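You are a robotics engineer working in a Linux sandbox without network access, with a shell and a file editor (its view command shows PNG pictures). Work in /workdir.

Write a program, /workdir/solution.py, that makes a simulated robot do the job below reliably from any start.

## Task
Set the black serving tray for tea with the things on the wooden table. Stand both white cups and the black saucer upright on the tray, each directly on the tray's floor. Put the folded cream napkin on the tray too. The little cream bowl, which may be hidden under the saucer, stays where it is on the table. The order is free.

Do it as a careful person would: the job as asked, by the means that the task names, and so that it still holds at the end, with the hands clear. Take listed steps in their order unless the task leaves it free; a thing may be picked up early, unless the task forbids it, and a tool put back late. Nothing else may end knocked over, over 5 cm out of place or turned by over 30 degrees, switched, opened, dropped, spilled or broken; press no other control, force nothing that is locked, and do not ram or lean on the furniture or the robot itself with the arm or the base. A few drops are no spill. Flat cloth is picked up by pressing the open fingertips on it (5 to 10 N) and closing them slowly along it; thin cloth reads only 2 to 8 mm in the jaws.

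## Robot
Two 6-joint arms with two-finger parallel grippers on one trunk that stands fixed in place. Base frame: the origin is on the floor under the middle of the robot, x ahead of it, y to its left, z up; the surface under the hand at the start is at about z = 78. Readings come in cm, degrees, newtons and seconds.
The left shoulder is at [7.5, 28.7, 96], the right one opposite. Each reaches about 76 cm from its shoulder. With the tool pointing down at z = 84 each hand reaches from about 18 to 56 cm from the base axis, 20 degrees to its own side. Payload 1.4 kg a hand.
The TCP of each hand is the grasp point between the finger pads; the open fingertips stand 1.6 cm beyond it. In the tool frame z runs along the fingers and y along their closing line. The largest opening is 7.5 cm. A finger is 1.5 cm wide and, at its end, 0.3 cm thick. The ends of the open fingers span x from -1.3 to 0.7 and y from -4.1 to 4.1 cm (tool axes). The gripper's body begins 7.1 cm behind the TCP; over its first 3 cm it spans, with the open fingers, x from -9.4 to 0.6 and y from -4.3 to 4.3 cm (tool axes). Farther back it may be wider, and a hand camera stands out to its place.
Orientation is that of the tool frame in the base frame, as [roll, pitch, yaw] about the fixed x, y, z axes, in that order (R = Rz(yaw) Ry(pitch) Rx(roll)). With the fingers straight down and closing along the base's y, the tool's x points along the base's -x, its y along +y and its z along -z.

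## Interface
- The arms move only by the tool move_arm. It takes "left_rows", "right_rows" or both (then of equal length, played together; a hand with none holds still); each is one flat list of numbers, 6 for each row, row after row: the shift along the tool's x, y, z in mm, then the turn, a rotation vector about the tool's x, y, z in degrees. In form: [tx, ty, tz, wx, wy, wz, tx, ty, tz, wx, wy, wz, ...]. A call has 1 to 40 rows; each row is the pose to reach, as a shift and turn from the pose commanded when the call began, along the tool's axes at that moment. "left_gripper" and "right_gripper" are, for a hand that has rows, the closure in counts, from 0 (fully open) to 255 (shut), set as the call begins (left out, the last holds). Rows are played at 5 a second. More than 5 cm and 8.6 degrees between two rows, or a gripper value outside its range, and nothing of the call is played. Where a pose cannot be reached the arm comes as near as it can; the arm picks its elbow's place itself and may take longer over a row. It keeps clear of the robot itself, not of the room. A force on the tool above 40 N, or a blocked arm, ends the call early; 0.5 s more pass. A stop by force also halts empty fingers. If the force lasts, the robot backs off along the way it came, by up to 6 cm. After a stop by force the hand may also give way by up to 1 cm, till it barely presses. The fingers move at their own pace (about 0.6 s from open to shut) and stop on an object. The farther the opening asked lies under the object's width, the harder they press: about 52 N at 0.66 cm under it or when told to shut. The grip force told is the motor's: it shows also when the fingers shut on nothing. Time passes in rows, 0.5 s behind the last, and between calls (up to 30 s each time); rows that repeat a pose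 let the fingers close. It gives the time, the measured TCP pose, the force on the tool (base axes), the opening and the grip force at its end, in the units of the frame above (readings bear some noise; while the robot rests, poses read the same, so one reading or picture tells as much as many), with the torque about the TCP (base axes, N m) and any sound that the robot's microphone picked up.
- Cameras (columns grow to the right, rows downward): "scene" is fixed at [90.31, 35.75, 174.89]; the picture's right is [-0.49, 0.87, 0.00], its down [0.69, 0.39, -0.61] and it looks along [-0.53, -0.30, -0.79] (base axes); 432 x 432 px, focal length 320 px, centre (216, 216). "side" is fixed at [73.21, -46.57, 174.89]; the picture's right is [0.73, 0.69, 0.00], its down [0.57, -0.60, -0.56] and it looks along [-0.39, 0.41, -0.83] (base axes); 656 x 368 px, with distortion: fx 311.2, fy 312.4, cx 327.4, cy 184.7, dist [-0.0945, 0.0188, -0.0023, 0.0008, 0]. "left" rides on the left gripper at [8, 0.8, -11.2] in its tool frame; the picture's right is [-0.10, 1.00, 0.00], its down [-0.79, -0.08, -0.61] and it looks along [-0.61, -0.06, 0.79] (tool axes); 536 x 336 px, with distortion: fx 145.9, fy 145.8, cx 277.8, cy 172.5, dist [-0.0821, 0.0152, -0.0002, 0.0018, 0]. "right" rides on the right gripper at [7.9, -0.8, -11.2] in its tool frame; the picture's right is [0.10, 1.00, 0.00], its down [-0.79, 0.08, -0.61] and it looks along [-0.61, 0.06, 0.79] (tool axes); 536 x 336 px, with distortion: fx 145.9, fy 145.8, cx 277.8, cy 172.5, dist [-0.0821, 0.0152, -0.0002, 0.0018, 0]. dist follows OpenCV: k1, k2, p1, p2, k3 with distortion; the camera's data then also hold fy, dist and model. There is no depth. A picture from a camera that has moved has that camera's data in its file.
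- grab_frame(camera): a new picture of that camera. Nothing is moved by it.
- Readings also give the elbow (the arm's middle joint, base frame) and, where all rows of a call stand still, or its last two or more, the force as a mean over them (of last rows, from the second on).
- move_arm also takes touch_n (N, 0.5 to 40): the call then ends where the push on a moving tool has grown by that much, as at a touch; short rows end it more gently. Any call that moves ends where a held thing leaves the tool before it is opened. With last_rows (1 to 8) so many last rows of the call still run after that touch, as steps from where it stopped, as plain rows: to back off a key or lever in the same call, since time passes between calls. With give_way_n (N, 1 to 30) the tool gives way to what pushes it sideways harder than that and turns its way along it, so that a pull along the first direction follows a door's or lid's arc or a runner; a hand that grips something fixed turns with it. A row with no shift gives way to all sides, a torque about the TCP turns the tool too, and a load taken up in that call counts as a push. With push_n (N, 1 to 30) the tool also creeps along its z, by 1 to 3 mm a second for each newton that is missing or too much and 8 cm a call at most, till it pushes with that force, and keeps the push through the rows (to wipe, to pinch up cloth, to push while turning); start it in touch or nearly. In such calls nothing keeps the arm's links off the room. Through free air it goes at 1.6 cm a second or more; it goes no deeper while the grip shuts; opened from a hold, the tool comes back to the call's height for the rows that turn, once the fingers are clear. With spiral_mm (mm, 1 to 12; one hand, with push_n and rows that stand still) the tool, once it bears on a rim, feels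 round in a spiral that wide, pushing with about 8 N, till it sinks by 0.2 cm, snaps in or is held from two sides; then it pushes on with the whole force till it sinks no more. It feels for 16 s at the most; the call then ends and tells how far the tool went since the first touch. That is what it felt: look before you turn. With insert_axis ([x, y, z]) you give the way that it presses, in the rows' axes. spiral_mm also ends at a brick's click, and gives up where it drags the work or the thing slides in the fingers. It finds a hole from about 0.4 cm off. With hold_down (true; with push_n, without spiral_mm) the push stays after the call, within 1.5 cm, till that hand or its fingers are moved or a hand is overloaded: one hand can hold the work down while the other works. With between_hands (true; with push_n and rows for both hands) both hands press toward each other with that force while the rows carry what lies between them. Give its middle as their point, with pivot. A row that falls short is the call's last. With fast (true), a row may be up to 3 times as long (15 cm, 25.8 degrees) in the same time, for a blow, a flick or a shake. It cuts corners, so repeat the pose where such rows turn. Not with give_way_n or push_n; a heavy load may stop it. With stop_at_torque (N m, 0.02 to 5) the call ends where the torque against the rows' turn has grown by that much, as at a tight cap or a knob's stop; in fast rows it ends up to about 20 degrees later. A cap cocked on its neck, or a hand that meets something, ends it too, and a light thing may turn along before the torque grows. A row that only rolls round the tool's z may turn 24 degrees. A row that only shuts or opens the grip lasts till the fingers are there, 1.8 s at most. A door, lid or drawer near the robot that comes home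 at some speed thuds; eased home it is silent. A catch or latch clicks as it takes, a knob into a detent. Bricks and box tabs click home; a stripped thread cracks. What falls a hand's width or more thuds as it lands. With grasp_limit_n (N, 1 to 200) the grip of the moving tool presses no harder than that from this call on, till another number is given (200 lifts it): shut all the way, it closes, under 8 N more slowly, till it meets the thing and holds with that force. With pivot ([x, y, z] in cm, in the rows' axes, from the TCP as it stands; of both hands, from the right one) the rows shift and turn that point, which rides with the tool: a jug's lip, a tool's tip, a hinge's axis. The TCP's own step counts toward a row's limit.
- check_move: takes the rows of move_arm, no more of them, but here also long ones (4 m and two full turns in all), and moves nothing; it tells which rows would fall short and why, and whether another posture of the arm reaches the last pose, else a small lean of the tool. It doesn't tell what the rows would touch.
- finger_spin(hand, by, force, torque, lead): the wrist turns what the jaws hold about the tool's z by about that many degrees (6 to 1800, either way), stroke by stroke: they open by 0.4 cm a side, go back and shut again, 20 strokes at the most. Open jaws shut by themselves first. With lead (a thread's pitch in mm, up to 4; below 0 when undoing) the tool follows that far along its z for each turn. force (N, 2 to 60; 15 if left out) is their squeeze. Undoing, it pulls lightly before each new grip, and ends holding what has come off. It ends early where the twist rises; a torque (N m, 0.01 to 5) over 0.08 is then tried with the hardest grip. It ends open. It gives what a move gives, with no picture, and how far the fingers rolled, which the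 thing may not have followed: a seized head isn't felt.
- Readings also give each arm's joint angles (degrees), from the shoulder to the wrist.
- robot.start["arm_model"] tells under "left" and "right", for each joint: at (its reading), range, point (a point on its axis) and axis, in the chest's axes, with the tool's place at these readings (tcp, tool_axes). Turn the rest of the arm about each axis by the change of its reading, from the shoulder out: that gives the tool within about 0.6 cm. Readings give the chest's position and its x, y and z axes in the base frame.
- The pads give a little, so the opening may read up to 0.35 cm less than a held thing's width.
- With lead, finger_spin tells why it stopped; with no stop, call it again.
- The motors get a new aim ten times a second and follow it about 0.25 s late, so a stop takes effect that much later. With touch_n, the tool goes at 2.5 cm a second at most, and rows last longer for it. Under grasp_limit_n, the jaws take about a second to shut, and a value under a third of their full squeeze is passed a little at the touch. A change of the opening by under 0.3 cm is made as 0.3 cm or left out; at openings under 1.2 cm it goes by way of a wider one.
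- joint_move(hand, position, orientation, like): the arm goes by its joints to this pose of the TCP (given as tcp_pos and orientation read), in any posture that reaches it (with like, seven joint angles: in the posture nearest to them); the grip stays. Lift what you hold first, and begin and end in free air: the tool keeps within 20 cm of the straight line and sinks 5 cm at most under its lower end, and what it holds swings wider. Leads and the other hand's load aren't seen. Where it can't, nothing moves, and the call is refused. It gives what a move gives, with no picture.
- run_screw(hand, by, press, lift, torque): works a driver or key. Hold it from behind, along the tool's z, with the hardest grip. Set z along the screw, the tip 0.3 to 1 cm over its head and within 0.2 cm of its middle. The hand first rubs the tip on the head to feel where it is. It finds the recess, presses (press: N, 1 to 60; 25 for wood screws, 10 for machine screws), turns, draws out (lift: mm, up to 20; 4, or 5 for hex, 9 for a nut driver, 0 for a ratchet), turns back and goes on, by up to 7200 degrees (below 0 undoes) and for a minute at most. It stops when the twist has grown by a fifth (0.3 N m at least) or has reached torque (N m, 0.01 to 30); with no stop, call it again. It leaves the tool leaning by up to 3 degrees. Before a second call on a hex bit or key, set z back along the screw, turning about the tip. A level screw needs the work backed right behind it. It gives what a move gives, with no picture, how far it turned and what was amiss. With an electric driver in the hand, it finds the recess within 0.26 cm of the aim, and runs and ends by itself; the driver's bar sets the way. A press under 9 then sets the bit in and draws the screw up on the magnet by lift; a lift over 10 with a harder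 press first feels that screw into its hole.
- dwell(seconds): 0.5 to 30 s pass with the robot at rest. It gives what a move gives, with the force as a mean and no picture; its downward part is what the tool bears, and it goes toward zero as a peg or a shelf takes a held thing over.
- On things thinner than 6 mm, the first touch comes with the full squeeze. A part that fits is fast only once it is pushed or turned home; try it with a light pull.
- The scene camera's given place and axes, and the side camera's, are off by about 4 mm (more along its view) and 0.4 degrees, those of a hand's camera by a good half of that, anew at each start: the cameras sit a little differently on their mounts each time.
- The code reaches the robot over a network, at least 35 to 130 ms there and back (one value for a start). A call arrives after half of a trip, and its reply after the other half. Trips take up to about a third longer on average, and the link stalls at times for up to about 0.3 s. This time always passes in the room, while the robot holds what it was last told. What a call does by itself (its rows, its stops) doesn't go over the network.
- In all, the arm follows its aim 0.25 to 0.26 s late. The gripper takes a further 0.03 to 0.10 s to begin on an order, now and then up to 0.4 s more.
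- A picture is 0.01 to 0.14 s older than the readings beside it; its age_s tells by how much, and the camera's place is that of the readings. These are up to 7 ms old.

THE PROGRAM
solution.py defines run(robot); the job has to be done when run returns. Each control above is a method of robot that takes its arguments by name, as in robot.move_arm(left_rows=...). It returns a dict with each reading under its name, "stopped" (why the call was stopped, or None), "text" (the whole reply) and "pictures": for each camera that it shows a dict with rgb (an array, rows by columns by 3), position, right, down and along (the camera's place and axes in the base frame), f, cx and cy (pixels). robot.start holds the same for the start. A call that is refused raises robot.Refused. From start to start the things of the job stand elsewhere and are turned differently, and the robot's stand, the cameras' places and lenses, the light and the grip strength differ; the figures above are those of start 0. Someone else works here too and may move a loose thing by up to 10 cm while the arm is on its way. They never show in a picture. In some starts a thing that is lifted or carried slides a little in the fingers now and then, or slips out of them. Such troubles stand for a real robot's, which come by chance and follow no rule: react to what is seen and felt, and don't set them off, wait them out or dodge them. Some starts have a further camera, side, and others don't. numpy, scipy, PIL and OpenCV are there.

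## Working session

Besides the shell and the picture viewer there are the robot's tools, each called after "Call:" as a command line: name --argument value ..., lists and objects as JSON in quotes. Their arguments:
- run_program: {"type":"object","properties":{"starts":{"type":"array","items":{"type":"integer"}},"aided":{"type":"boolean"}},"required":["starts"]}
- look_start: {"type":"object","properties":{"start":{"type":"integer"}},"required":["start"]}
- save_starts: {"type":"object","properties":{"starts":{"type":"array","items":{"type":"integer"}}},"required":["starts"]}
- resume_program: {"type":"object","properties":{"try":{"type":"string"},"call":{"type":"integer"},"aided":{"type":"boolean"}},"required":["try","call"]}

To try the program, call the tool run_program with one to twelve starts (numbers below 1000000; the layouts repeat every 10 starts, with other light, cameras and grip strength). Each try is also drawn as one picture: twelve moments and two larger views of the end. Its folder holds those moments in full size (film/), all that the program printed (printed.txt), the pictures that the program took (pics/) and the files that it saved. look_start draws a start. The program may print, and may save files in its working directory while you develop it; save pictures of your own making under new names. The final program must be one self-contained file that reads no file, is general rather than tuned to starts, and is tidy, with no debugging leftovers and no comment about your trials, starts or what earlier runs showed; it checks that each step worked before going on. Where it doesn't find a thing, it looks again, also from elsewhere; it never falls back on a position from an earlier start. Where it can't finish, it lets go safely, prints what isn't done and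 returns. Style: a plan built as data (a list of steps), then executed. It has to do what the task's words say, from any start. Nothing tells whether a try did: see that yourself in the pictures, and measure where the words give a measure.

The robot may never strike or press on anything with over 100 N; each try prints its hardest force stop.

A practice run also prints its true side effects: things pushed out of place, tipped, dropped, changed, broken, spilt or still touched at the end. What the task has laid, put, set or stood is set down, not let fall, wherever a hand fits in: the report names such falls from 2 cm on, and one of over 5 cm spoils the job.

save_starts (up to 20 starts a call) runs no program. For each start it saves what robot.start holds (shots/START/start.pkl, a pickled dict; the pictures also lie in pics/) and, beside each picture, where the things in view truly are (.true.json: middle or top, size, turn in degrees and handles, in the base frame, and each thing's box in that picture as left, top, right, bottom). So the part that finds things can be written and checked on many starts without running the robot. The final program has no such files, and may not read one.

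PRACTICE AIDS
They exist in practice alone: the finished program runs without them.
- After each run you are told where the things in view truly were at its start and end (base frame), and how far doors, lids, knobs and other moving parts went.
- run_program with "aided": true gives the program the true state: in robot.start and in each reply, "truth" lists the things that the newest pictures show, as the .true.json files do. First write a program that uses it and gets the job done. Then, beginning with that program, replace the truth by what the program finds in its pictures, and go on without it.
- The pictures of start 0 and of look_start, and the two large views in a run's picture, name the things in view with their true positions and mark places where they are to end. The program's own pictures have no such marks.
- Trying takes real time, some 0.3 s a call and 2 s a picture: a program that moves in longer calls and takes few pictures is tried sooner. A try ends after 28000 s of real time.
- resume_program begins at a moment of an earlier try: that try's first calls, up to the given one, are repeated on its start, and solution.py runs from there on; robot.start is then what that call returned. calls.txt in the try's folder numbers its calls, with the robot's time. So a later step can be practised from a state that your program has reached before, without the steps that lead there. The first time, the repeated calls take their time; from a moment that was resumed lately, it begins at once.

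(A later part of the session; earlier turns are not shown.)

```bash
cd /workdir; cat src/a_geom.py src/b_kin.py src/e_arm.py
```

```text
"""Sets the serving tray for tea: saucer, napkin and both cups.

Lengths are in cm, angles in degrees, forces in N; places are in the base frame.
"""
from contextlib import suppress
from copy import copy
from dataclasses import dataclass, field, replace
from itertools import product
from operator import itemgetter

import cv2
import numpy as np
from scipy.ndimage import map_coordinates
from scipy.spatial.transform import Rotation
from scipy.special import logsumexp

UP = np.array([0.0, 0.0, 1.0])
UPRIGHT = np.eye(3)
TABLE_Z = 78.0
FLOOR_Z = TABLE_Z + 0.3              # the tray's floor


class Trouble(Exception):
    """A step did not go as planned."""


class NoWay(Trouble):
    """A step can't be planned as things stand; another one may clear the way."""


# ---------------------------------------------------------------- geometry

def heading(angle):
    """Level unit vectors at these angles from the base's x."""
    a = np.radians(angle)
    return np.stack([np.cos(a), np.sin(a), np.zeros_like(a)], -1)


def turn(axis, angle):
    """Rotation matrices about the axis "x", "y" or "z"."""
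    a = np.radians(angle)
    vectors = np.multiply.outer(a, np.eye(3)["xyz".index(axis)])
    return Rotation.from_rotvec(vectors.reshape(-1, 3)).as_matrix().reshape(np.shape(a) + (3, 3))


def tipped(angles):
    """The rotation that tips the upright toward x and y by these two angles."""
    return Rotation.from_rotvec(np.radians(np.cross(UP, np.r_[angles, 0]))).as_matrix()


def tool_frame(head, tilt=0.0, roll=0.0):
    """Fingers pointing down, leant by tilt toward head, then rolled about themselves."""
    return turn("z", head) @ turn("y", -np.asarray(tilt)) @ np.diag([-1.0, 1.0, -1.0]) @ turn("z", roll)


def wrap(angle, period=360.0):
    return (angle + period / 2) % period - period / 2


def length(v):
    return np.linalg.norm(v, axis=-1)


def grid(*axes):
    """All combinations of the given values, one to a row."""
    return np.stack(np.meshgrid(*axes, indexing="ij"), -1).reshape(-1, len(axes)).astype(float)


def climb(score, start, spread, rounds=12, batch=240):
    """Maximises a batched score near start by the cross-entropy method."""
    rng = np.random.default_rng(0)
    best = mean = np.array(start, float)
    root = np.diag(np.array(spread, float))
    for _ in range(rounds):
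        tries = mean + rng.standard_normal((batch, len(mean))) @ root
        tries[0] = best
        values = score(tries)
        order = np.argsort(-values)[:batch // 8]
        best, value = tries[order[0]], values[order[0]]
        steps = tries[order] - mean
        root = np.linalg.cholesky(0.7 * steps.T @ steps / len(steps) + 0.3 * root.T @ root
                                  + 1e-9 * np.eye(len(mean))).T
        mean = tries[order].mean(0)
    return best, value


def box_depth(points, half):
    """How deep points (in a box's own axes) lie inside it; below 0 outside."""
    over = np.abs(points[..., :2]) - half
    return -length(np.maximum(over, 0)) - np.minimum(over.max(-1), 0)


def lathe(profile, count=36):
    """Points on the surface made by spinning (radius, height) pairs about z."""
    ring = heading(np.arange(count) * 360 / count)
    return np.concatenate([r * ring + z * UP for r, z in profile])


def mirrored(corners):
    """A quarter's corners, mirrored into all four quarters."""
    return np.concatenate([np.array(corners, float) * (sx, sy, 1) for sx in (1, -1) for sy in (1, -1)])


# ---------------------------------------------------------------- the things

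PROFILES = {                         # outer (radius, height), from foot to rim
    "cup": [(2.2, 0.0), (2.9, 0.8), (3.65, 2.0), (4.2, 3.5), (4.5, 5.0), (4.62, 6.6)],
    "saucer": [(4.2, 0.0), (7.5, 2.1), (7.5, 2.3)],
    "bowl": [(2.5, 0.0), (3.7, 1.5), (4.25, 3.0)],
}
RADIUS = {kind: profile[-1][0] for kind, profile in PROFILES.items()}
HEIGHT = {kind: profile[-1][1] for kind, profile in PROFILES.items()}
HANDLE = np.array([[5.6, 0, 5.6], [6.4, 0, 5.5], [7.0, 0, 4.9], [7.0, 0, 4.0], [6.3, 0, 3.1]])
TRAY_FLOOR = np.array([16.8, 13.3])  # half sizes
TRAY_OUTER = np.array([21.6, 15.15])
TRAY_HEIGHT = 2.3
NAPKIN = np.array([9.8, 5.4])
SHAPES = {kind: lathe(profile) for kind, profile in PROFILES.items()}
SHAPES["tray"] = mirrored([(21.6, 9.3, 2.1), (18.2, 14.4, 2.2), (17.0, 15.15, 2.2), (17.6, 14.2, 0)])
TRAY_CREASES = [mirrored([(17.5, 13.6, 1.0)]), mirrored([(18.6, 14.6, 2.1)]), SHAPES["tray"]]
SHAPES["napkin"] = mirrored([(*NAPKIN, 0.3)])


@dataclass
class Thing:
    kind: str
    foot: np.ndarray                 # the middle of its underside
    yaw: float = 0.0                 # long axis of tray or napkin, handle of a cup
    half: np.ndarray = field(default_factory=NAPKIN.copy)   # the napkin's half sizes as it lies
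    lean: np.ndarray = field(default_factory=UPRIGHT.copy)  # the rotation by which a dish is tipped

    @property
    def leans(self):
        return self.lean[2, 2] < 0.999

    def to_base(self, points):
        return points @ (self.lean @ turn("z", self.yaw)).T + self.foot

    def to_own(self, points):
        return (points - self.foot) @ self.lean @ turn("z", self.yaw)


def lies_low(dish):
    """Whether it is the saucer, and no longer on the bowl."""
    return dish.kind == "saucer" and (dish.leans or dish.foot[2] < TABLE_Z + HEIGHT["bowl"] - 0.3)


# ---------------------------------------------------------------- the arms' build

YAW_AXIS = {"left": np.array([6.0, 30.0, 96.0]), "right": np.array([6.0, -30.0, 96.0])}
SHOULDER_OUT, UPPER_ARM, FOREARM, FOREARM_BEND = 2.0, 26.4, 25.224, 13.76
WRIST_LINK = 7.4
TCP_FROM_WRIST = np.array([4.4, 0.0, 16.65])


def joints_for(hand, tcp, frame):
    """Inverse kinematics: azimuth, shoulder, elbow, wrist pitch, wrist side, roll."""
    x, z = frame[..., 0], frame[..., 2]
    wrist = tcp - frame @ TCP_FROM_WRIST - YAW_AXIS[hand]
    azimuth = np.degrees(np.arctan2(wrist[..., 1], wrist[..., 0]))
    outward, across = heading(azimuth), heading(azimuth + 90)
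    side = np.arcsin(np.clip((z * across).sum(-1), -1, 1))
    pitch = np.arctan2(-z[..., 2], (z * outward).sum(-1))
    x0 = -np.sin(pitch)[..., None] * outward - np.cos(pitch)[..., None] * UP
    roll = np.arctan2((x * np.cross(z, x0)).sum(-1), (x * x0).sum(-1))
    out = length(wrist[..., :2]) - WRIST_LINK * np.cos(pitch) - SHOULDER_OUT
    high = wrist[..., 2] + WRIST_LINK * np.sin(pitch)
    bend = np.arccos(np.clip((out ** 2 + high ** 2 - UPPER_ARM ** 2 - FOREARM ** 2)
                             / (2 * UPPER_ARM * FOREARM), -1, 1))
    shoulder = np.arctan2(out, high) - np.arctan2(FOREARM * np.sin(bend), UPPER_ARM + FOREARM * np.cos(bend))
    shoulder, elbow, pitch, side, roll = np.degrees(np.broadcast_arrays(shoulder, bend, pitch, side, roll))
    elbow = elbow + FOREARM_BEND
    return np.stack([azimuth, shoulder, elbow, pitch - shoulder - elbow + 90, side, roll], -1)


def skeleton(hand, joints):
    """Forward kinematics: the shoulder, elbow, two wrist points and TCP, and the tool's frame."""
    azimuth, shoulder, elbow, wrist, side, roll = joints

    def dipped(angle):
        return np.cos(np.radians(angle)) * heading(azimuth) - np.sin(np.radians(angle)) * UP

    pitch = shoulder + elbow + wrist - 90
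    side, roll = np.radians([side, roll])
    z = np.cos(side) * dipped(pitch) + np.sin(side) * heading(azimuth + 90)
    x = np.cos(roll) * dipped(pitch + 90) + np.sin(roll) * np.cross(z, dipped(pitch + 90))
    frame = np.column_stack([x, np.cross(z, x), z])
    links = [YAW_AXIS[hand] + SHOULDER_OUT * heading(azimuth), UPPER_ARM * dipped(shoulder - 90),
             FOREARM * dipped(shoulder + elbow - 90 - FOREARM_BEND), WRIST_LINK * dipped(pitch),
             frame @ TCP_FROM_WRIST]
    return np.cumsum(links, 0), frame


def slack(hand, tcp, frame):
    """Degrees left before a joint ends, or the arm is too stretched or too folded to be trusted."""
    _, _, elbow, wrist, side, roll = np.moveaxis(joints_for(hand, tcp, frame), -1, 0)
    return np.min(np.broadcast_arrays(elbow - 36, 150 - elbow, 84 - abs(wrist), 75 - abs(side), 112 - abs(roll),
                                      4 * (length((tcp - YAW_AXIS[hand])[..., :2]) - 19)), axis=0)


def overhead(hand, tcp, frame, z, wanted=6):
    """The TCP raised to z, and drawn toward the shoulder as far as the arm needs."""
    inward = YAW_AXIS[hand] - tcp
    inward = np.r_[inward[:2] / length(inward[:2]), 0]
    places = np.r_[tcp[:2], max(z, tcp[2])] + np.arange(20)[:, None] * inward
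    return places[np.minimum(slack(hand, places, frame), wanted).argmax()]


def gripper_parts(opening):
    """The gripper as convex clouds in the tool's frame: two fingers, body, housing, camera."""
    finger = np.array([(x, opening / 2 + y, 1.6 - back) for back in np.linspace(0, 7.5, 5)
                       for x in (0.7, -1.3 - 0.35 * back) for y in (0, 0.3 + 0.32 * back)])
    body = grid([0.6, -2.7, -6.0, -9.4], [-4.3, 0, 4.3], [-7.1, -10.1])
    housing = lathe([(4.3, -13.0), (4.3, -18.0)], 8) + (-4.4, 0, 0)
    camera = grid([6.8, 10.2], [-2.2, 2.2], [-10.6, -13.8])
    return [finger, finger * (1, -1, 1), body, housing, camera]


def arm_parts(hand, tcp, frame, opening):
    """A whole arm as convex clouds in the base frame."""
    bones = skeleton(hand, joints_for(hand, tcp, frame))[0]
    ball = lathe([(4.2, -4.2), (6.0, 0.0), (4.2, 4.2)], 8)
    bones[4] = tcp + frame @ (-4.4, 0, -14)
    return ([np.r_[a + ball, b + ball] for a, b in zip(bones, bones[1:])]
            + [tcp + part @ frame.T for part in gripper_parts(opening)])


# ---------------------------------------------------------------- moving

JOINT_LAG = np.array([0.2, 0.65, 0.5, 0.25, 0.2, 0.2])       # degrees by which friction holds a joint back
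JOINT_STIFFNESS = np.array([80, 80, 80, 10, 10, 10.0])       # N m per radian
TRAVEL_Z = 92.0


def steps_between(start, goal, step):
    """Poses along the straight line from start to goal, the goal included."""
    (tcp0, frame0), (tcp1, frame1) = start, goal
    spin = Rotation.from_matrix(frame0.T @ frame1).as_rotvec()
    count = int(max(length(tcp1 - tcp0) / step, np.degrees(length(spin)) / 4.5)) + 1
    return [(tcp0 + share * (tcp1 - tcp0), frame0 @ Rotation.from_rotvec(share * spin).as_matrix())
            for share in np.arange(1, count + 1) / count]


class Arm:
    """One arm, moved with an allowance for the friction in its joints."""

    def __init__(self, robot, hand):
        self.robot, self.hand, self.reply = robot, hand, robot.start
        self.drag = np.zeros(6)      # the way each joint went last, -1..1

    def reading(self, name):
        return np.array(self.reply[f"{self.hand}_{name}"])

    @property
    def tcp(self):
        return self.reading("tcp_pos")

    @property
    def frame(self):
        return Rotation.from_euler("xyz", self.reading("orientation"), degrees=True).as_matrix()

    @property
    def joints(self):
        return joints_for(self.hand, self.tcp, self.frame)

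    def parts(self):
        return arm_parts(self.hand, self.tcp, self.frame, self.reading("width"))

    def send(self, rows, opening=None, **options):
        options[f"{self.hand}_rows"] = [float(v) for v in np.ravel(rows)]
        if opening is not None:
            options[f"{self.hand}_gripper"] = int(round(255 * (1 - opening / 7.5)))
        self.reply = self.robot.move_arm(**options)
        if self.reply["stopped"]:
            raise Trouble(f"the {self.hand} arm stopped: {self.reply['stopped']}")

    def rows(self, commanded, aims):
        """The rows that lead from the commanded joint angles through the aims."""
        bones0, frame0 = skeleton(self.hand, commanded)
        return [np.r_[10 * (bones[-1] - bones0[-1]) @ frame0, Rotation.from_matrix(frame0.T @ frame).as_rotvec(degrees=True)]
                for bones, frame in (skeleton(self.hand, aim) for aim in aims)]

    def follow(self, poses, opening=None):
        for first in range(0, len(poses), 40):
            joints, aims = self.joints, []
            commanded = joints + JOINT_LAG * self.drag
            for pose in poses[first:first + 40]:
                joints, before = joints_for(self.hand, *pose), joints
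                self.drag = np.clip(self.drag + (joints - before) / 0.5, -1, 1)
                aims.append(joints + JOINT_LAG * self.drag)
            self.send(self.rows(commanded, aims), opening)
        if length(self.tcp - poses[-1][0]) > 4:
            raise Trouble(f"the {self.hand} arm fell short")

    def move(self, tcp, frame=None, step=2.0, opening=None, within=None):
        """Goes in a straight line; with within, once more if it ends farther off than that."""
        goal = (tcp, self.frame if frame is None else frame)
        self.follow(steps_between((self.tcp, self.frame), goal, step) + [goal], opening)
        if within and length(self.tcp - tcp) > within:
            self.follow([goal] * 2)

    def rise(self, z, step=2.0):
        if self.tcp[2] < z - 1:
            self.move(overhead(self.hand, self.tcp, self.frame, z), step=step)

    def swing(self, tcp, frame, opening=None):
        """Goes by the joints, never dipping below the line between the two heights."""
        start, goal = self.joints, joints_for(self.hand, tcp, frame)
        poses, last = [], (self.tcp, self.frame)
        for share in np.linspace(0, 1, int(np.abs(goal - start).max() / 3.5) + 2)[1:]:
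            bones, turned = skeleton(self.hand, start + share * (goal - start))
            place = overhead(self.hand, bones[-1], turned, self.tcp[2] + share * (tcp[2] - self.tcp[2]), 0)
            poses += steps_between(last, (place, turned), 3.0)
            last = poses[-1]
        self.follow(poses, opening)

    def travel(self, tcp, frame, opening=None):
        """Goes to a pose by way of a height that clears everything on the table."""
        self.rise(TRAVEL_Z)
        self.swing(overhead(self.hand, tcp, frame, TRAVEL_Z), frame, opening)
        if length(self.tcp - tcp) > 1:
            self.move(tcp, frame)

    def park(self):
        azimuth = 50 if self.hand == "left" else -50
        tcp = YAW_AXIS[self.hand] + 21 * heading(azimuth) + 2 * UP
        if length(self.tcp - tcp) > 3:
            self.travel(tcp, tool_frame(azimuth, 8))

    def grip(self, opening, rows=4, force=200):
        self.send(np.zeros((rows, 6)), opening, grasp_limit_n=force)

    def touch_down(self, rows=12):
        """Sinks straight down until the hand, or what it holds, bears on something."""
        self.send(np.zeros((rows, 6)), push_n=3, insert_axis=[float(v) for v in -UP @ self.frame])

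    def press(self, force):
        """Presses down by so much more, without the soft arm sliding the tips sideways."""
        joints = self.joints
        lever = [(skeleton(self.hand, joints + d)[0][-1, 2] - self.tcp[2]) / np.radians(0.1) / 100 for d in 0.1 * np.eye(6)]
        change = np.degrees(-force * np.array(lever) / JOINT_STIFFNESS)
        self.send(self.rows(joints, [joints + min(k / 3, 1) * change for k in range(1, 7)]))

    def press_until(self, force, tries):
        for _ in range(tries):
            if self.reading("force")[2] >= force:
                break
            self.press(2.5)

    def look(self, trust=1.0):
        picture = self.robot.grab_frame(camera=self.hand)["pictures"][self.hand]
        return View(picture, self.parts()[-5:-1], trust)

    def look_level(self, trust=1.0):
        """A view whose camera is set right by the plumb line, and the turn that this took."""
        view = self.look(trust)
        error = plumb_error(view)
        if error is not None:
            view.axes, view.place = error @ view.axes, self.tcp + error @ (view.place - self.tcp)
        return view, error
```

```bash
cd /workdir; cat src/d_plan.py src/z_debug.py
```

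```text
# ---------------------------------------------------------------- planning

HANDS = ("right", "left")
HEADS = np.arange(0.0, 360.0, 12.0)
FINGERTIPS = np.array([-0.3, 0.0, 1.6])              # between the tips, in the tool's frame
PINCHED = np.array([0.2, 0.0, 1.0])                  # the middle of a pinched fold
PICK_OPENING = {"cup": 4.4, "saucer": 3.5}
RELEASE_OPENING = {"cup": 2.4, "saucer": 1.6}
PINCH_FROM_END = 4.8                 # the napkin is pinched this far from its end
NAPKIN_HANG = 15.0
NO_WAY = -99.0                       # the merit of what can't be done


def clearance(points, things):
    """The least distance from each set of points (..., n, 3) to these things."""
    least = np.full(points.shape[:-2], 9.0)
    for thing in things:
        own = thing.to_own(points)
        if thing.kind == "tray":
            aside = np.maximum(box_depth(own, TRAY_FLOOR + 0.3), -box_depth(own, TRAY_OUTER))
            above = own[..., 2] - TRAY_HEIGHT
        else:
            aside = length(own[..., :2]) - RADIUS[thing.kind]
            above = own[..., 2] - HEIGHT[thing.kind]
            if thing.kind == "cup":
                aside = np.minimum(aside, length(own[..., :2] - (6.0, 0)) - 1.4)
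        gap = np.where((aside > 0) & (above > 0), np.hypot(aside, above), np.maximum(aside, above))
        least = np.minimum(least, gap.min(-1))
    return least


def merit(hand, tcp, frame, opening, things, shifts=(), enough=15.0):
    """How good poses are: room around the gripper plus slack in the joints, also after the shifts."""
    tcp, frame = np.broadcast_arrays(tcp[..., None], frame)
    tcp = tcp[..., 0]
    ease = np.min([slack(hand, tcp + shift, frame) for shift in (0, *shifts)], axis=0)
    result = np.full(ease.shape, NO_WAY)
    can = ease >= 0
    if can.any():
        points = np.concatenate(gripper_parts(opening))
        points = points[(points @ frame[can][:, 2].T + tcp[can][:, 2]).min(1) < TABLE_Z + 10]
        room = clearance(tcp[can][:, None] + points @ frame[can].transpose(0, 2, 1), things) if len(points) else 9
        result[can] = np.where(room > 0.2, np.minimum(room, 2.5) + 1.5 * np.minimum(ease[can] / enough, 1), NO_WAY)
    return result


@dataclass
class Grasp:
    """A way to hold a dish by its wall, given for head 0; other heads turn it about the dish's axis."""
    kind: str
    frame: np.ndarray
    offset: np.ndarray               # from the dish's foot to the TCP
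    back: np.ndarray                 # from there to where the fingers are clear of it
    cost: float = 0.0

    def pose(self, foot, head, lean=UPRIGHT):
        spin = lean @ turn("z", head)
        return foot + spin @ self.offset, spin @ self.frame

    def way_out(self, head, lean=UPRIGHT):
        return lean @ turn("z", head) @ self.back

    def merit(self, hand, feet, things, opening, lean=UPRIGHT):
        """For each foot (first axis) and each of HEADS."""
        tcp, frame = self.pose(feet[:, None], HEADS, lean)
        return merit(hand, tcp, frame, opening, things, [4.5 * UP, self.way_out(HEADS, lean)])

    def righting_cost(self, hand, cup):
        """For each of HEADS: how close to the table the hand comes on a tipped cup, and whether it can right it."""
        tcp, frame = self.pose(cup.foot, HEADS, cup.lean)
        low = (frame[:, 2] @ np.concatenate(gripper_parts(PICK_OPENING["cup"])).T).min(1) + tcp[:, 2] - TABLE_Z
        can = (low > 1.5) & (slack(hand, tcp + 4 * UP, self.pose(cup.foot, HEADS)[1]) >= 0)
        return np.where(can, np.maximum(4.5 - low, 0) / 2, -NO_WAY)


def cup_grasp(side, tilt):
    frame = turn("x", -5.0 * side) @ tool_frame(0, tilt)         # the wall flares by about 5 degrees
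    offset = np.array([0, side * (RADIUS["cup"] - 0.35), HEIGHT["cup"] - 1.5]) + 0.3 * frame[:, 0]
    return Grasp("cup", frame, offset, 5.0 * UP, (max(tilt - 20, 0) / 25) ** 2)


def saucer_grasp(roll):
    frame = tool_frame(0, 57, roll)
    return Grasp("saucer", frame, np.array([-6.8, 0, 1.75]), -4.5 * frame[:, 2])


GRASPS = {"cup": [cup_grasp(side, tilt) for side in (1, -1) for tilt in (8, 20, 30, 40, 48)],
          "saucer": [saucer_grasp(roll) for roll in (90, -90)]}


def pick_opening(dish):
    return 2.2 if lies_low(dish) else PICK_OPENING[dish.kind]


def picks(scene, dish):
    """Each (hand, grasp, merit for each of HEADS) with which a dish can be picked up."""
    under = [scene.bowl] if dish.kind == "saucer" and not lies_low(dish) else []
    found = []
    for hand in HANDS:
        for grasp in GRASPS[dish.kind]:
            value = grasp.merit(hand, dish.foot[None], scene.solids(dish, *under), pick_opening(dish), dish.lean)[0]
            if dish.leans:
                value -= grasp.righting_cost(hand, dish)
            if dish.kind == "cup":
                from_handle = np.abs(wrap(HEADS + 90 * np.sign(grasp.offset[1]) - dish.yaw))
                value = np.where(from_handle >= 60, value - np.maximum(100 - from_handle, 0) / 50, NO_WAY)
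            if value.max() > NO_WAY / 2:
                found.append((hand, grasp, value - grasp.cost))
    return found


def pinching(point, frames):
    """The TCP whose fingertips are as low as this point of the cloth, with the pinch right over it."""
    return point - frames @ PINCHED * (1, 1, 0) - frames @ FINGERTIPS * UP


def lay_merit(scene, hand, middles, way):
    """For laying the napkin about these middles, pinched end leading along way: the merits and tilts."""
    tilts = np.array([15.0, 25.0, 35.0])
    frames = tool_frame(np.full(3, way + 90), tilts)
    tcp = pinching(middles[:, None] + (NAPKIN[0] - PINCH_FROM_END) * heading(way), frames)
    value = merit(hand, tcp, frames, 7.5, scene.solids(), [NAPKIN_HANG * (UP - heading(way))]) - np.abs(tilts - 30) / 40
    return value.max(1), tilts[value.argmax(1)]


def napkin_hand(scene):
    return "right" if scene.napkin.foot[1] < 10 or scene.depth_on_tray(scene.napkin.foot) > 0 else "left"


def gaps(spots, fixed):
    """The free space between things on the tray, and to its walls, for a batch of layouts.

    A spot is (kind, places, half sizes along the tray's axes); gaps among the first so many are left out."""
    to_wall = {"saucer": 6.6, "cup": 3.4, "napkin": -0.6}
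    between = {("cup", "cup"): 9.6, ("cup", "saucer"): 11.7, ("cup", "napkin"): 3.1, ("napkin", "saucer"): 7.2}
    found = []
    for i, (kind, places, half) in enumerate(spots):
        if i >= fixed:
            found += list((TRAY_FLOOR - half - np.abs(places) - to_wall[kind]).T)
            for other, there, other_half in spots[:i]:
                found.append(-box_depth(places - there, half + other_half) - between[tuple(sorted((kind, other)))])
    return np.array(found)


def spot_of(scene, thing):
    half = np.zeros(2)
    if thing.kind == "napkin":
        half = np.abs(turn("z", thing.yaw - scene.tray.yaw)[:2, :2]) @ thing.half
        half = np.maximum(half - 0.3 * (half - np.sort(thing.half)[::1 if half[0] < half[1] else -1]), 0)
    return thing.kind, scene.tray.to_own(thing.foot)[None, :2], half


def arrange(scene, staying, moving):
    """Places on the tray for the moving things that leave most room and that the arms can serve.

    Returns them as things, in the same order, and the least gap."""
    cell = 1.6
    axes = [np.arange(-n, n + 1) * cell for n in (9, 7)]
    feet = scene.tray.to_base(grid(*axes, [FLOOR_Z - TABLE_Z]))
    choices = []                     # for each moving thing: its possible (yaw, half sizes, map of merits)
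    for thing in moving:
        if scene.can_slide(thing):
            reach = np.min([length((feet - axis)[:, :2]) for axis in YAW_AXIS.values()], axis=0)
            effort = 0.004 * length(feet - thing.foot) ** 2 + np.maximum(reach - 61, 0)
            choices.append([(thing.yaw, spot_of(scene, thing)[2], -effort)])
        elif thing.kind != "napkin":
            maps = [value.max() + grasp.merit(hand, feet, scene.solids(*moving), RELEASE_OPENING[thing.kind]).max(1)
                    for hand, grasp, value in picks(scene, thing)]
            way = 0.003 * length(feet - thing.foot) ** 2 * (thing.kind == "cup")
            choices.append([(0.0, np.zeros(2), np.max(maps or [np.zeros(len(feet))], 0) - way + np.min(way))])
        else:
            ways = scene.tray.yaw + np.arange(4) * 90
            choices.append([(way, NAPKIN[::(-1) ** k], lay_merit(scene, napkin_hand(scene), feet, way)[0])
                            for k, way in enumerate(ways)])
    fixed = [spot_of(scene, thing) for thing in staying]
    rng = np.random.default_rng(0)
    results = []
    for choice in product(*choices):
        maps = [np.maximum(value, -8).reshape(len(axes[0]), -1) for _, _, value in choice]

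        def spots(x):
            return fixed + [(thing.kind, x[:, 2 * i:2 * i + 2], choice[i][1]) for i, thing in enumerate(moving)]

        def score(x):
            ease = sum(map_coordinates(value, (x[:, 2 * i:2 * i + 2] / cell + (9, 7)).T, order=1, mode="nearest")
                       for i, value in enumerate(maps))
            return 0.2 * ease - 0.6 * logsumexp(-gaps(spots(x), len(fixed)) / 0.6, axis=0)

        room = np.concatenate([TRAY_FLOOR - np.maximum(half, RADIUS.get(thing.kind, 0))
                               for thing, (_, half, _) in zip(moving, choice)])
        seeds = rng.uniform(-room, room, (12000, len(room)))
        for seed in seeds[np.argsort(-score(seeds))[:6]]:
            x, value = climb(score, seed, np.full(len(seed), 1.2), rounds=14)
            results.append((value, x, choice, gaps(spots(x[None]), len(fixed)).min()))
    _, x, choice, least = max(results, key=lambda result: result[0])
    feet = scene.tray.to_base(np.c_[x.reshape(-1, 2), np.full(len(moving), FLOOR_Z - TABLE_Z)])
    return [replace(thing, foot=foot, yaw=yaw, lean=UPRIGHT) for thing, foot, (yaw, _, _) in zip(moving, feet, choice)], least


@dataclass
class Transfer:
    hand: str
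    grasp: Grasp
    pick_head: float
    place_head: float


def plan_transfer(scene, dish, foot, to_come, options):
    """The best of the pick options for standing a dish on foot; to_come are things yet to be set."""
    best, best_value = None, NO_WAY / 2
    for hand, grasp, pick in options:
        place = grasp.merit(hand, foot[None], scene.solids(dish), RELEASE_OPENING[dish.kind])[0]
        spin = HEADS[None] - HEADS[:, None]
        value = pick[:, None] + place[None] - np.abs(wrap(spin)) / 200
        if dish.kind == "cup":
            handle = foot + 6.2 * heading(dish.yaw + spin) + 3.4 * UP
            room = clearance(handle[..., None, :], [t for t in scene.solids(dish) + to_come if t.kind == "cup"]) - 1.3
            value = np.where(room > 0.3, value + np.minimum(room, 3) / 2, NO_WAY)
            value += 0.4 * np.minimum(scene.depth_on_tray(handle), 1.5)
        if value.max() > best_value:
            i, j = np.unravel_index(value.argmax(), value.shape)
            best, best_value = Transfer(hand, grasp, HEADS[i], HEADS[j]), value.max()
    if best is None:
        raise NoWay(f"no way to bring the {dish.kind} to its place")
    return best


def bearing(hand, point):
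    out = point - YAW_AXIS[hand]
    return np.degrees(np.arctan2(out[1], out[0]))


def carry_path(hand, start, goal, load, things):
    """Level poses that swing a load (points in the tool's frame) about the shoulder, as low as is safe."""
    (tcp0, frame0), (tcp1, frame1) = start, goal
    joints0, joints1 = joints_for(hand, tcp0, frame0), joints_for(hand, tcp1, frame1)
    change = frame1 @ frame0.T
    likely = (joints1 - joints0) @ (1, 0, 0, 0, 0, -1)
    spin = likely + wrap(np.degrees(np.arctan2(change[1, 0], change[0, 0])) - likely)
    count = int(max(length(tcp1 - tcp0) / 1.8, abs(spin) / 4.5)) + 2
    axis = YAW_AXIS[hand] * (1, 1, 0)
    radii = np.linspace(length((tcp0 - axis)[:2]), length((tcp1 - axis)[:2]), count)
    path = axis + radii[:, None] * heading(np.linspace(bearing(hand, tcp0), bearing(hand, tcp1), count))
    frames = turn("z", np.linspace(0, spin, count)) @ frame0
    heights = tcp1[2] + np.arange(3.5, 14, 0.5)
    points = np.concatenate(gripper_parts(1.0) + [load]) @ frames.transpose(0, 2, 1) + path[:, None]
    free = np.array([clearance(points + z * UP, things) >= 2.0 for z in heights])
    free[-1] = True
    needed = heights[free.argmax(0)]
    apart = np.abs(np.arange(count)[:, None] - np.arange(count))
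    path[:, 2] = (needed - 0.6 * np.maximum(apart - 1, 0)).max(1)
    return [(overhead(hand, p, frame, p[2], 0), frame) for p, frame in zip(path, frames)]


def pinch_merit(scene, hand, napkin, shifts):
    """For pinching the napkin near its right end after these shifts: merits, tips and frames."""
    head = bearing(hand, napkin.foot) + wrap(napkin.yaw + 90 - bearing(hand, napkin.foot), 180)
    frames = tool_frame(np.full(3, head), np.array([24.0, 30.0, 35.0]))
    tips = napkin.foot + shifts + max(napkin.half[0] - PINCH_FROM_END, 0) * heading(head - 90) + 0.4 * UP
    value = merit(hand, pinching(tips[:, None], frames), frames, 7.5, scene.solids(), enough=22) + (0, 0.2, 0.3)
    return value.max(1), tips, frames[value.argmax(1)]


def plan_drag(scene, hand):
    """The shift of the napkin over the table that makes it easiest to pinch; often none is needed."""
    napkin = scene.napkin
    shifts = grid(np.arange(-20, 21, 2), np.arange(-20, 21, 2), [0])
    edge = napkin.to_base(grid(np.linspace(-1, 1, 9), np.linspace(-1, 1, 5), [0]) * np.r_[napkin.half, 0])
    room = np.array([clearance(edge + share * shifts[:, None], scene.solids()) for share in (0, 0.25, 0.5, 0.75, 1)])
    value = pinch_merit(scene, hand, napkin, shifts)[0]
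    value = np.where(shifts.any(1), value - 0.05 * np.maximum(length(shifts), 6), value + 9 * (value > 3.1))
    value[room.min(0) < min(1.5, room[0, 0])] = NO_WAY
    if value.max() < NO_WAY / 2:
        raise NoWay("the napkin can't be brought within reach")
    return shifts[value.argmax()]


def plan_freeing(scene):
    """The shift that takes the saucer clear of other things, to a place on the table where it can be picked up."""
    saucer, napkin = scene.saucer, scene.napkin
    shifts = grid(np.arange(-16, 17), np.arange(-16, 17), [TABLE_Z - saucer.foot[2]])
    room = np.array([scene.saucer_room(saucer.foot + share * shifts) for share in np.linspace(0, 1, 6)])
    shifts = shifts[(room[-1] > 1.5) & (room.min(0) > min(room[0, 0], 0) - 0.5) & (length(shifts) > 2)]
    cost = length(shifts) - 12 * shifts[:, :2] @ saucer.lean[:2, 2] / length(shifts)     # downhill is easier
    if napkin:
        cost += 2 * np.maximum(box_depth(napkin.to_own(saucer.foot + shifts), napkin.half) + 5, 0)
    for shift in shifts[np.argsort(cost)][:300:2]:
        if picks(scene, Thing("saucer", saucer.foot + shift)):
            return shift
    raise NoWay("there is no room to slide the saucer to")


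def plan_slide(scene, thing, shift):
    """Hand, tip and frame for sliding the napkin or the saucer by shift under the shut fingertips."""
    tilts = [10, 25, 40, 48, 55] if thing.kind == "napkin" else [10, 25, 40]
    things = scene.solids(thing, scene.tray) if thing.leans else scene.solids(thing)     # it may cover the rim
    best, best_value = None, NO_WAY / 2
    for hand in HANDS:
        azimuth = bearing(hand, thing.foot)
        options = grid(azimuth + np.arange(-45, 46, 15), tilts, [90, -90], [1.5, 3.5])
        frames = tool_frame(*options[:, :3].T)
        tips = thing.foot + options[:, 3:] * shift / (length(shift) + 1e-6) + 0.4 * UP
        value = np.min([merit(hand, tips + share * shift - frames @ FINGERTIPS, frames, 0, things, [3 * UP])
                        for share in np.linspace(0, 1, 7)], axis=0)
        value -= options[:, 3] / 10 + np.abs(options[:, 0] - azimuth) / 100 + (options[:, 1] / 60) ** 2
        if value.max() > best_value:
            best, best_value = (hand, tips[value.argmax()], frames[value.argmax()]), value.max()
    if best is None:
        raise NoWay(f"the {thing.kind} is out of reach")
    return best


# ======== development hooks
import pickle as _pk, inspect as _in, time as _tm
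np.set_printoptions(precision=1, suppress=True, linewidth=170)
import builtins as _bi
_DBG = open('dbg.txt', 'w')
def print(*a, **k):
    _bi.print(*a, **k, file=_DBG, flush=True)
    if isinstance(a[0], str) and a[0].startswith(('Trying', 'Not done', 'The tray')): _bi.print(_S['n'], *a)
_LOG = []; _S = {'n': 0, 'truth': {}}
def _who():
    return '<'.join([f.function for f in _in.stack()[2:9] if f.function not in ('send', 'follow', '_run', 'run', 'w', '<listcomp>') and not f.function.startswith('_')][:2])
def _true(name):
    t = _S['truth'].get(name)
    if not t or 'centre' not in t: return None
    if name == 'napkin': return np.r_[np.mean(t['corners'], 0)[:2], t['top_z'], t['lies_open'] * 100]
    p = np.array(t['centre'], float)
    if 'cup' in name: p = p - 1.35 * heading(t['yaw'])
    if t['tilt'] == 0: p[2] = t['foot_top_z'][0]
    else: p[2] -= t['size'][2] / 2
    return np.r_[p, t['yaw'], t['tilt']]
class _Spy:
    def __init__(s, robot): s.r = robot; s.start = robot.start; s.Refused = robot.Refused; s.note(robot.start, True)
    def note(s, r, quiet=False):
        old = {n: _true(n) for n in ('saucer', 'large cup', 'small cup', 'napkin', 'serving tray', 'tasting bowl')}
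        for t in r.get('truth') or []: _S['truth'][t['name']] = t
        out = ''
        for n in ('saucer', 'large cup', 'small cup', 'napkin', 'serving tray', 'tasting bowl'):
            a, b = old.get(n), _true(n)
            if b is not None and a is not None and (np.abs(a - b)[:3].max() > 0.25 or abs(a[-1] - b[-1]) > 1.5): out += f' [{n} {b}]'
        return out
    def move_arm(s, **k):
        r = s.r.move_arm(**k); _S['n'] += 1; h = 'left' if 'left_rows' in k else 'right'
        extra = [l[:110] for l in r['text'].split('\n') if 'reach' in l or 'sound' in l or 'stop' in l]
        print(_S['n'], h[0], _who(), 't%.0f' % r['time'], np.array(r[h + '_tcp_pos']), 'el%.0f' % r[h + '_joint angles'][3], 'Fz', r[h + '_force'][2], 'w', r[h + '_width'], s.note(r), *extra)
        _LOG.append(('move', _S['n'], {k: v for k, v in r.items() if k != 'text'})); return r
    def grab_frame(s, **k):
        r = s.r.grab_frame(**k); _S['n'] += 1; o = s.note(r)
        if o: print(_S['n'], 'pic', o)
        _LOG.append(('pic', _S['n'], k['camera'], r['pictures'][k['camera']], dict(_S['truth']), _who())); return r
    def __getattr__(s, n): return getattr(s.r, n)
def _err(th):
    names = {'cup': ['large cup', 'small cup'], 'tray': ['serving tray'], 'bowl': ['tasting bowl']}.get(th.kind, [th.kind])
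    ts = [t for t in map(_true, names) if t is not None]
    if not ts: return ''
    t = min(ts, key=lambda t: length(t[:2] - th.foot[:2]))
    return 'e%s' % (th.foot - t[:3])[:2 if th.kind == 'napkin' else 3] + (' y%.0f' % wrap(th.yaw - t[3], 360 if th.kind == 'cup' else 180) if th.kind in ('cup', 'tray') else '')
def _wrap(name, after):
    f = globals()[name]
    def w(*a, **k):
        r = f(*a, **k); after(r, *a); return r
    globals()[name] = w
_wrap('read_scene', lambda r, *a: print(_S['n'], 'SCENE', *['%s%s %s' % (t.kind, t.foot, _err(t)) + (' h%s y%.0f' % (t.half, t.yaw) if t.kind == 'napkin' else '') + (' LEANS %s' % np.degrees(np.arcsin(t.lean[:2, 2])) if t.leans else '') for t in (r.tray, r.saucer, r.napkin, r.bowl, *r.cups) if t], sep=' | '))
def _fd(r, v, g, span, *a):
    print('   ', _S['n'], 'DISH', r.thing.foot, _err(r.thing), Rotation.from_matrix(r.thing.lean).as_rotvec(degrees=True)[:2], 'q%.2f s%.2f' % (r.quality, r.seen)); _LOG.append(('dish', _S['n'], g.kind, g.foot.copy(), r.thing.foot.copy()))
_wrap('fit_dish', _fd)
_wrap('plumb_error', lambda r, *a: print('   ', _S['n'], 'PLUMB', None if r is None else Rotation.from_matrix(r).as_rotvec(degrees=True)[:2]))
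_wrap('arrange', lambda r, *a: print('    ARRANGE', *['%s%s' % (t.kind, t.foot[:2]) + ('y%.0f' % t.yaw if t.kind == 'napkin' else '') for t in r[0]], 'gap %.1f' % r[1]))
_wrap('plan_transfer', lambda r, *a: print('    TRANSFER', r.hand, 'tilt %.0f' % np.degrees(np.arccos(-r.grasp.frame[2, 2])), r.grasp.offset, r.pick_head, r.place_head))
_wrap('plan_drag', lambda r, *a: print('    DRAG', r))
_wrap('carry_path', lambda r, *a: print('    CARRY top %.1f' % (max(p[0][2] for p in r) - a[2][0][2])))
_wrap('held_error', lambda r, v, o, k, f: print('    HELD', r, 'true', _err(Thing(k, f))))
_cn = Job.check_napkin
def _check(s, arm):
    r = _cn(s, arm); print('    NAPKIN shift', r[0], _err(replace(s.scene.napkin, foot=s.scene.napkin.foot + r[0]))); return r
Job.check_napkin = _check
_rd = Job.release_dish
def _release(arm, grasp, foot, head):
    _LOG.append(('hover', _S['n'], grasp.kind, foot.copy(), head, grasp.offset.copy())); print('    PLACE', foot); _rd(arm, grasp, foot, head)
Job.release_dish = staticmethod(_release)
_run = run
def run(robot):
    try: _run(_Spy(robot))
    finally: _pk.dump(_LOG, open('log.pkl', 'wb'))
DROPS = {'cup': 0, 'saucer': 0}; SKIP = ()
_follow = Arm.follow; _bring = Job.bring_dish
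def _bring2(s, arm, dish, plan, foot):
    _S['carry'] = (s, dish, plan); _S.setdefault('rng', np.random.default_rng(int(abs(s.scene.tray.foot[0]) * 1e4)))
    return _bring(s, arm, dish, plan, foot)
def _follow2(s, poses, opening=None):
    if _in.stack()[1].function == 'bring_dish' and DROPS.get(_S['carry'][1].kind):
        job, dish, plan = _S['carry']; rng = _S['rng']
        own = -plan.grasp.frame.T @ plan.grasp.offset
        depth = np.array([job.scene.depth_on_tray(p + f @ own) for p, f in poses])
        want = rng.uniform(-3.0, 2.0) if dish.kind == 'cup' else rng.uniform(-6, 4)
        i = int(np.abs(depth - want).argmin())
        if dish.kind == 'saucer' and rng.random() < 0.35:
            i = int(rng.integers(1, 4)); want = depth[i]
        if abs(depth[i] - want) < 1.5 and i > 0:
            DROPS[dish.kind] -= 1
            _follow(s, poses[:i + 1]); _follow(s, poses[i:i + 1] * 2, 1.4 if dish.kind == 'cup' else 3.0); s.grip(0, rows=1)
            raise Trouble(f'LET GO at depth {depth[i]:.1f}')
    return _follow(s, poses, opening)
Job.bring_dish = _bring2; Arm.follow = _follow2
PLAN[:] = [p for i, p in enumerate(PLAN) if i not in SKIP]
_wrap('plan_freeing', lambda r, *a: print('    FREE', r))
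_wrap('plan_slide', lambda r, s, t, sh: print('    SLIDE', t.kind, r[0], r[1], sh))
NO_SIDE = True
_init = Job.__init__
def _init2(s, robot):
    _init(s, robot)
    if NO_SIDE: s.cameras = ['scene']
Job.__init__ = _init2
```

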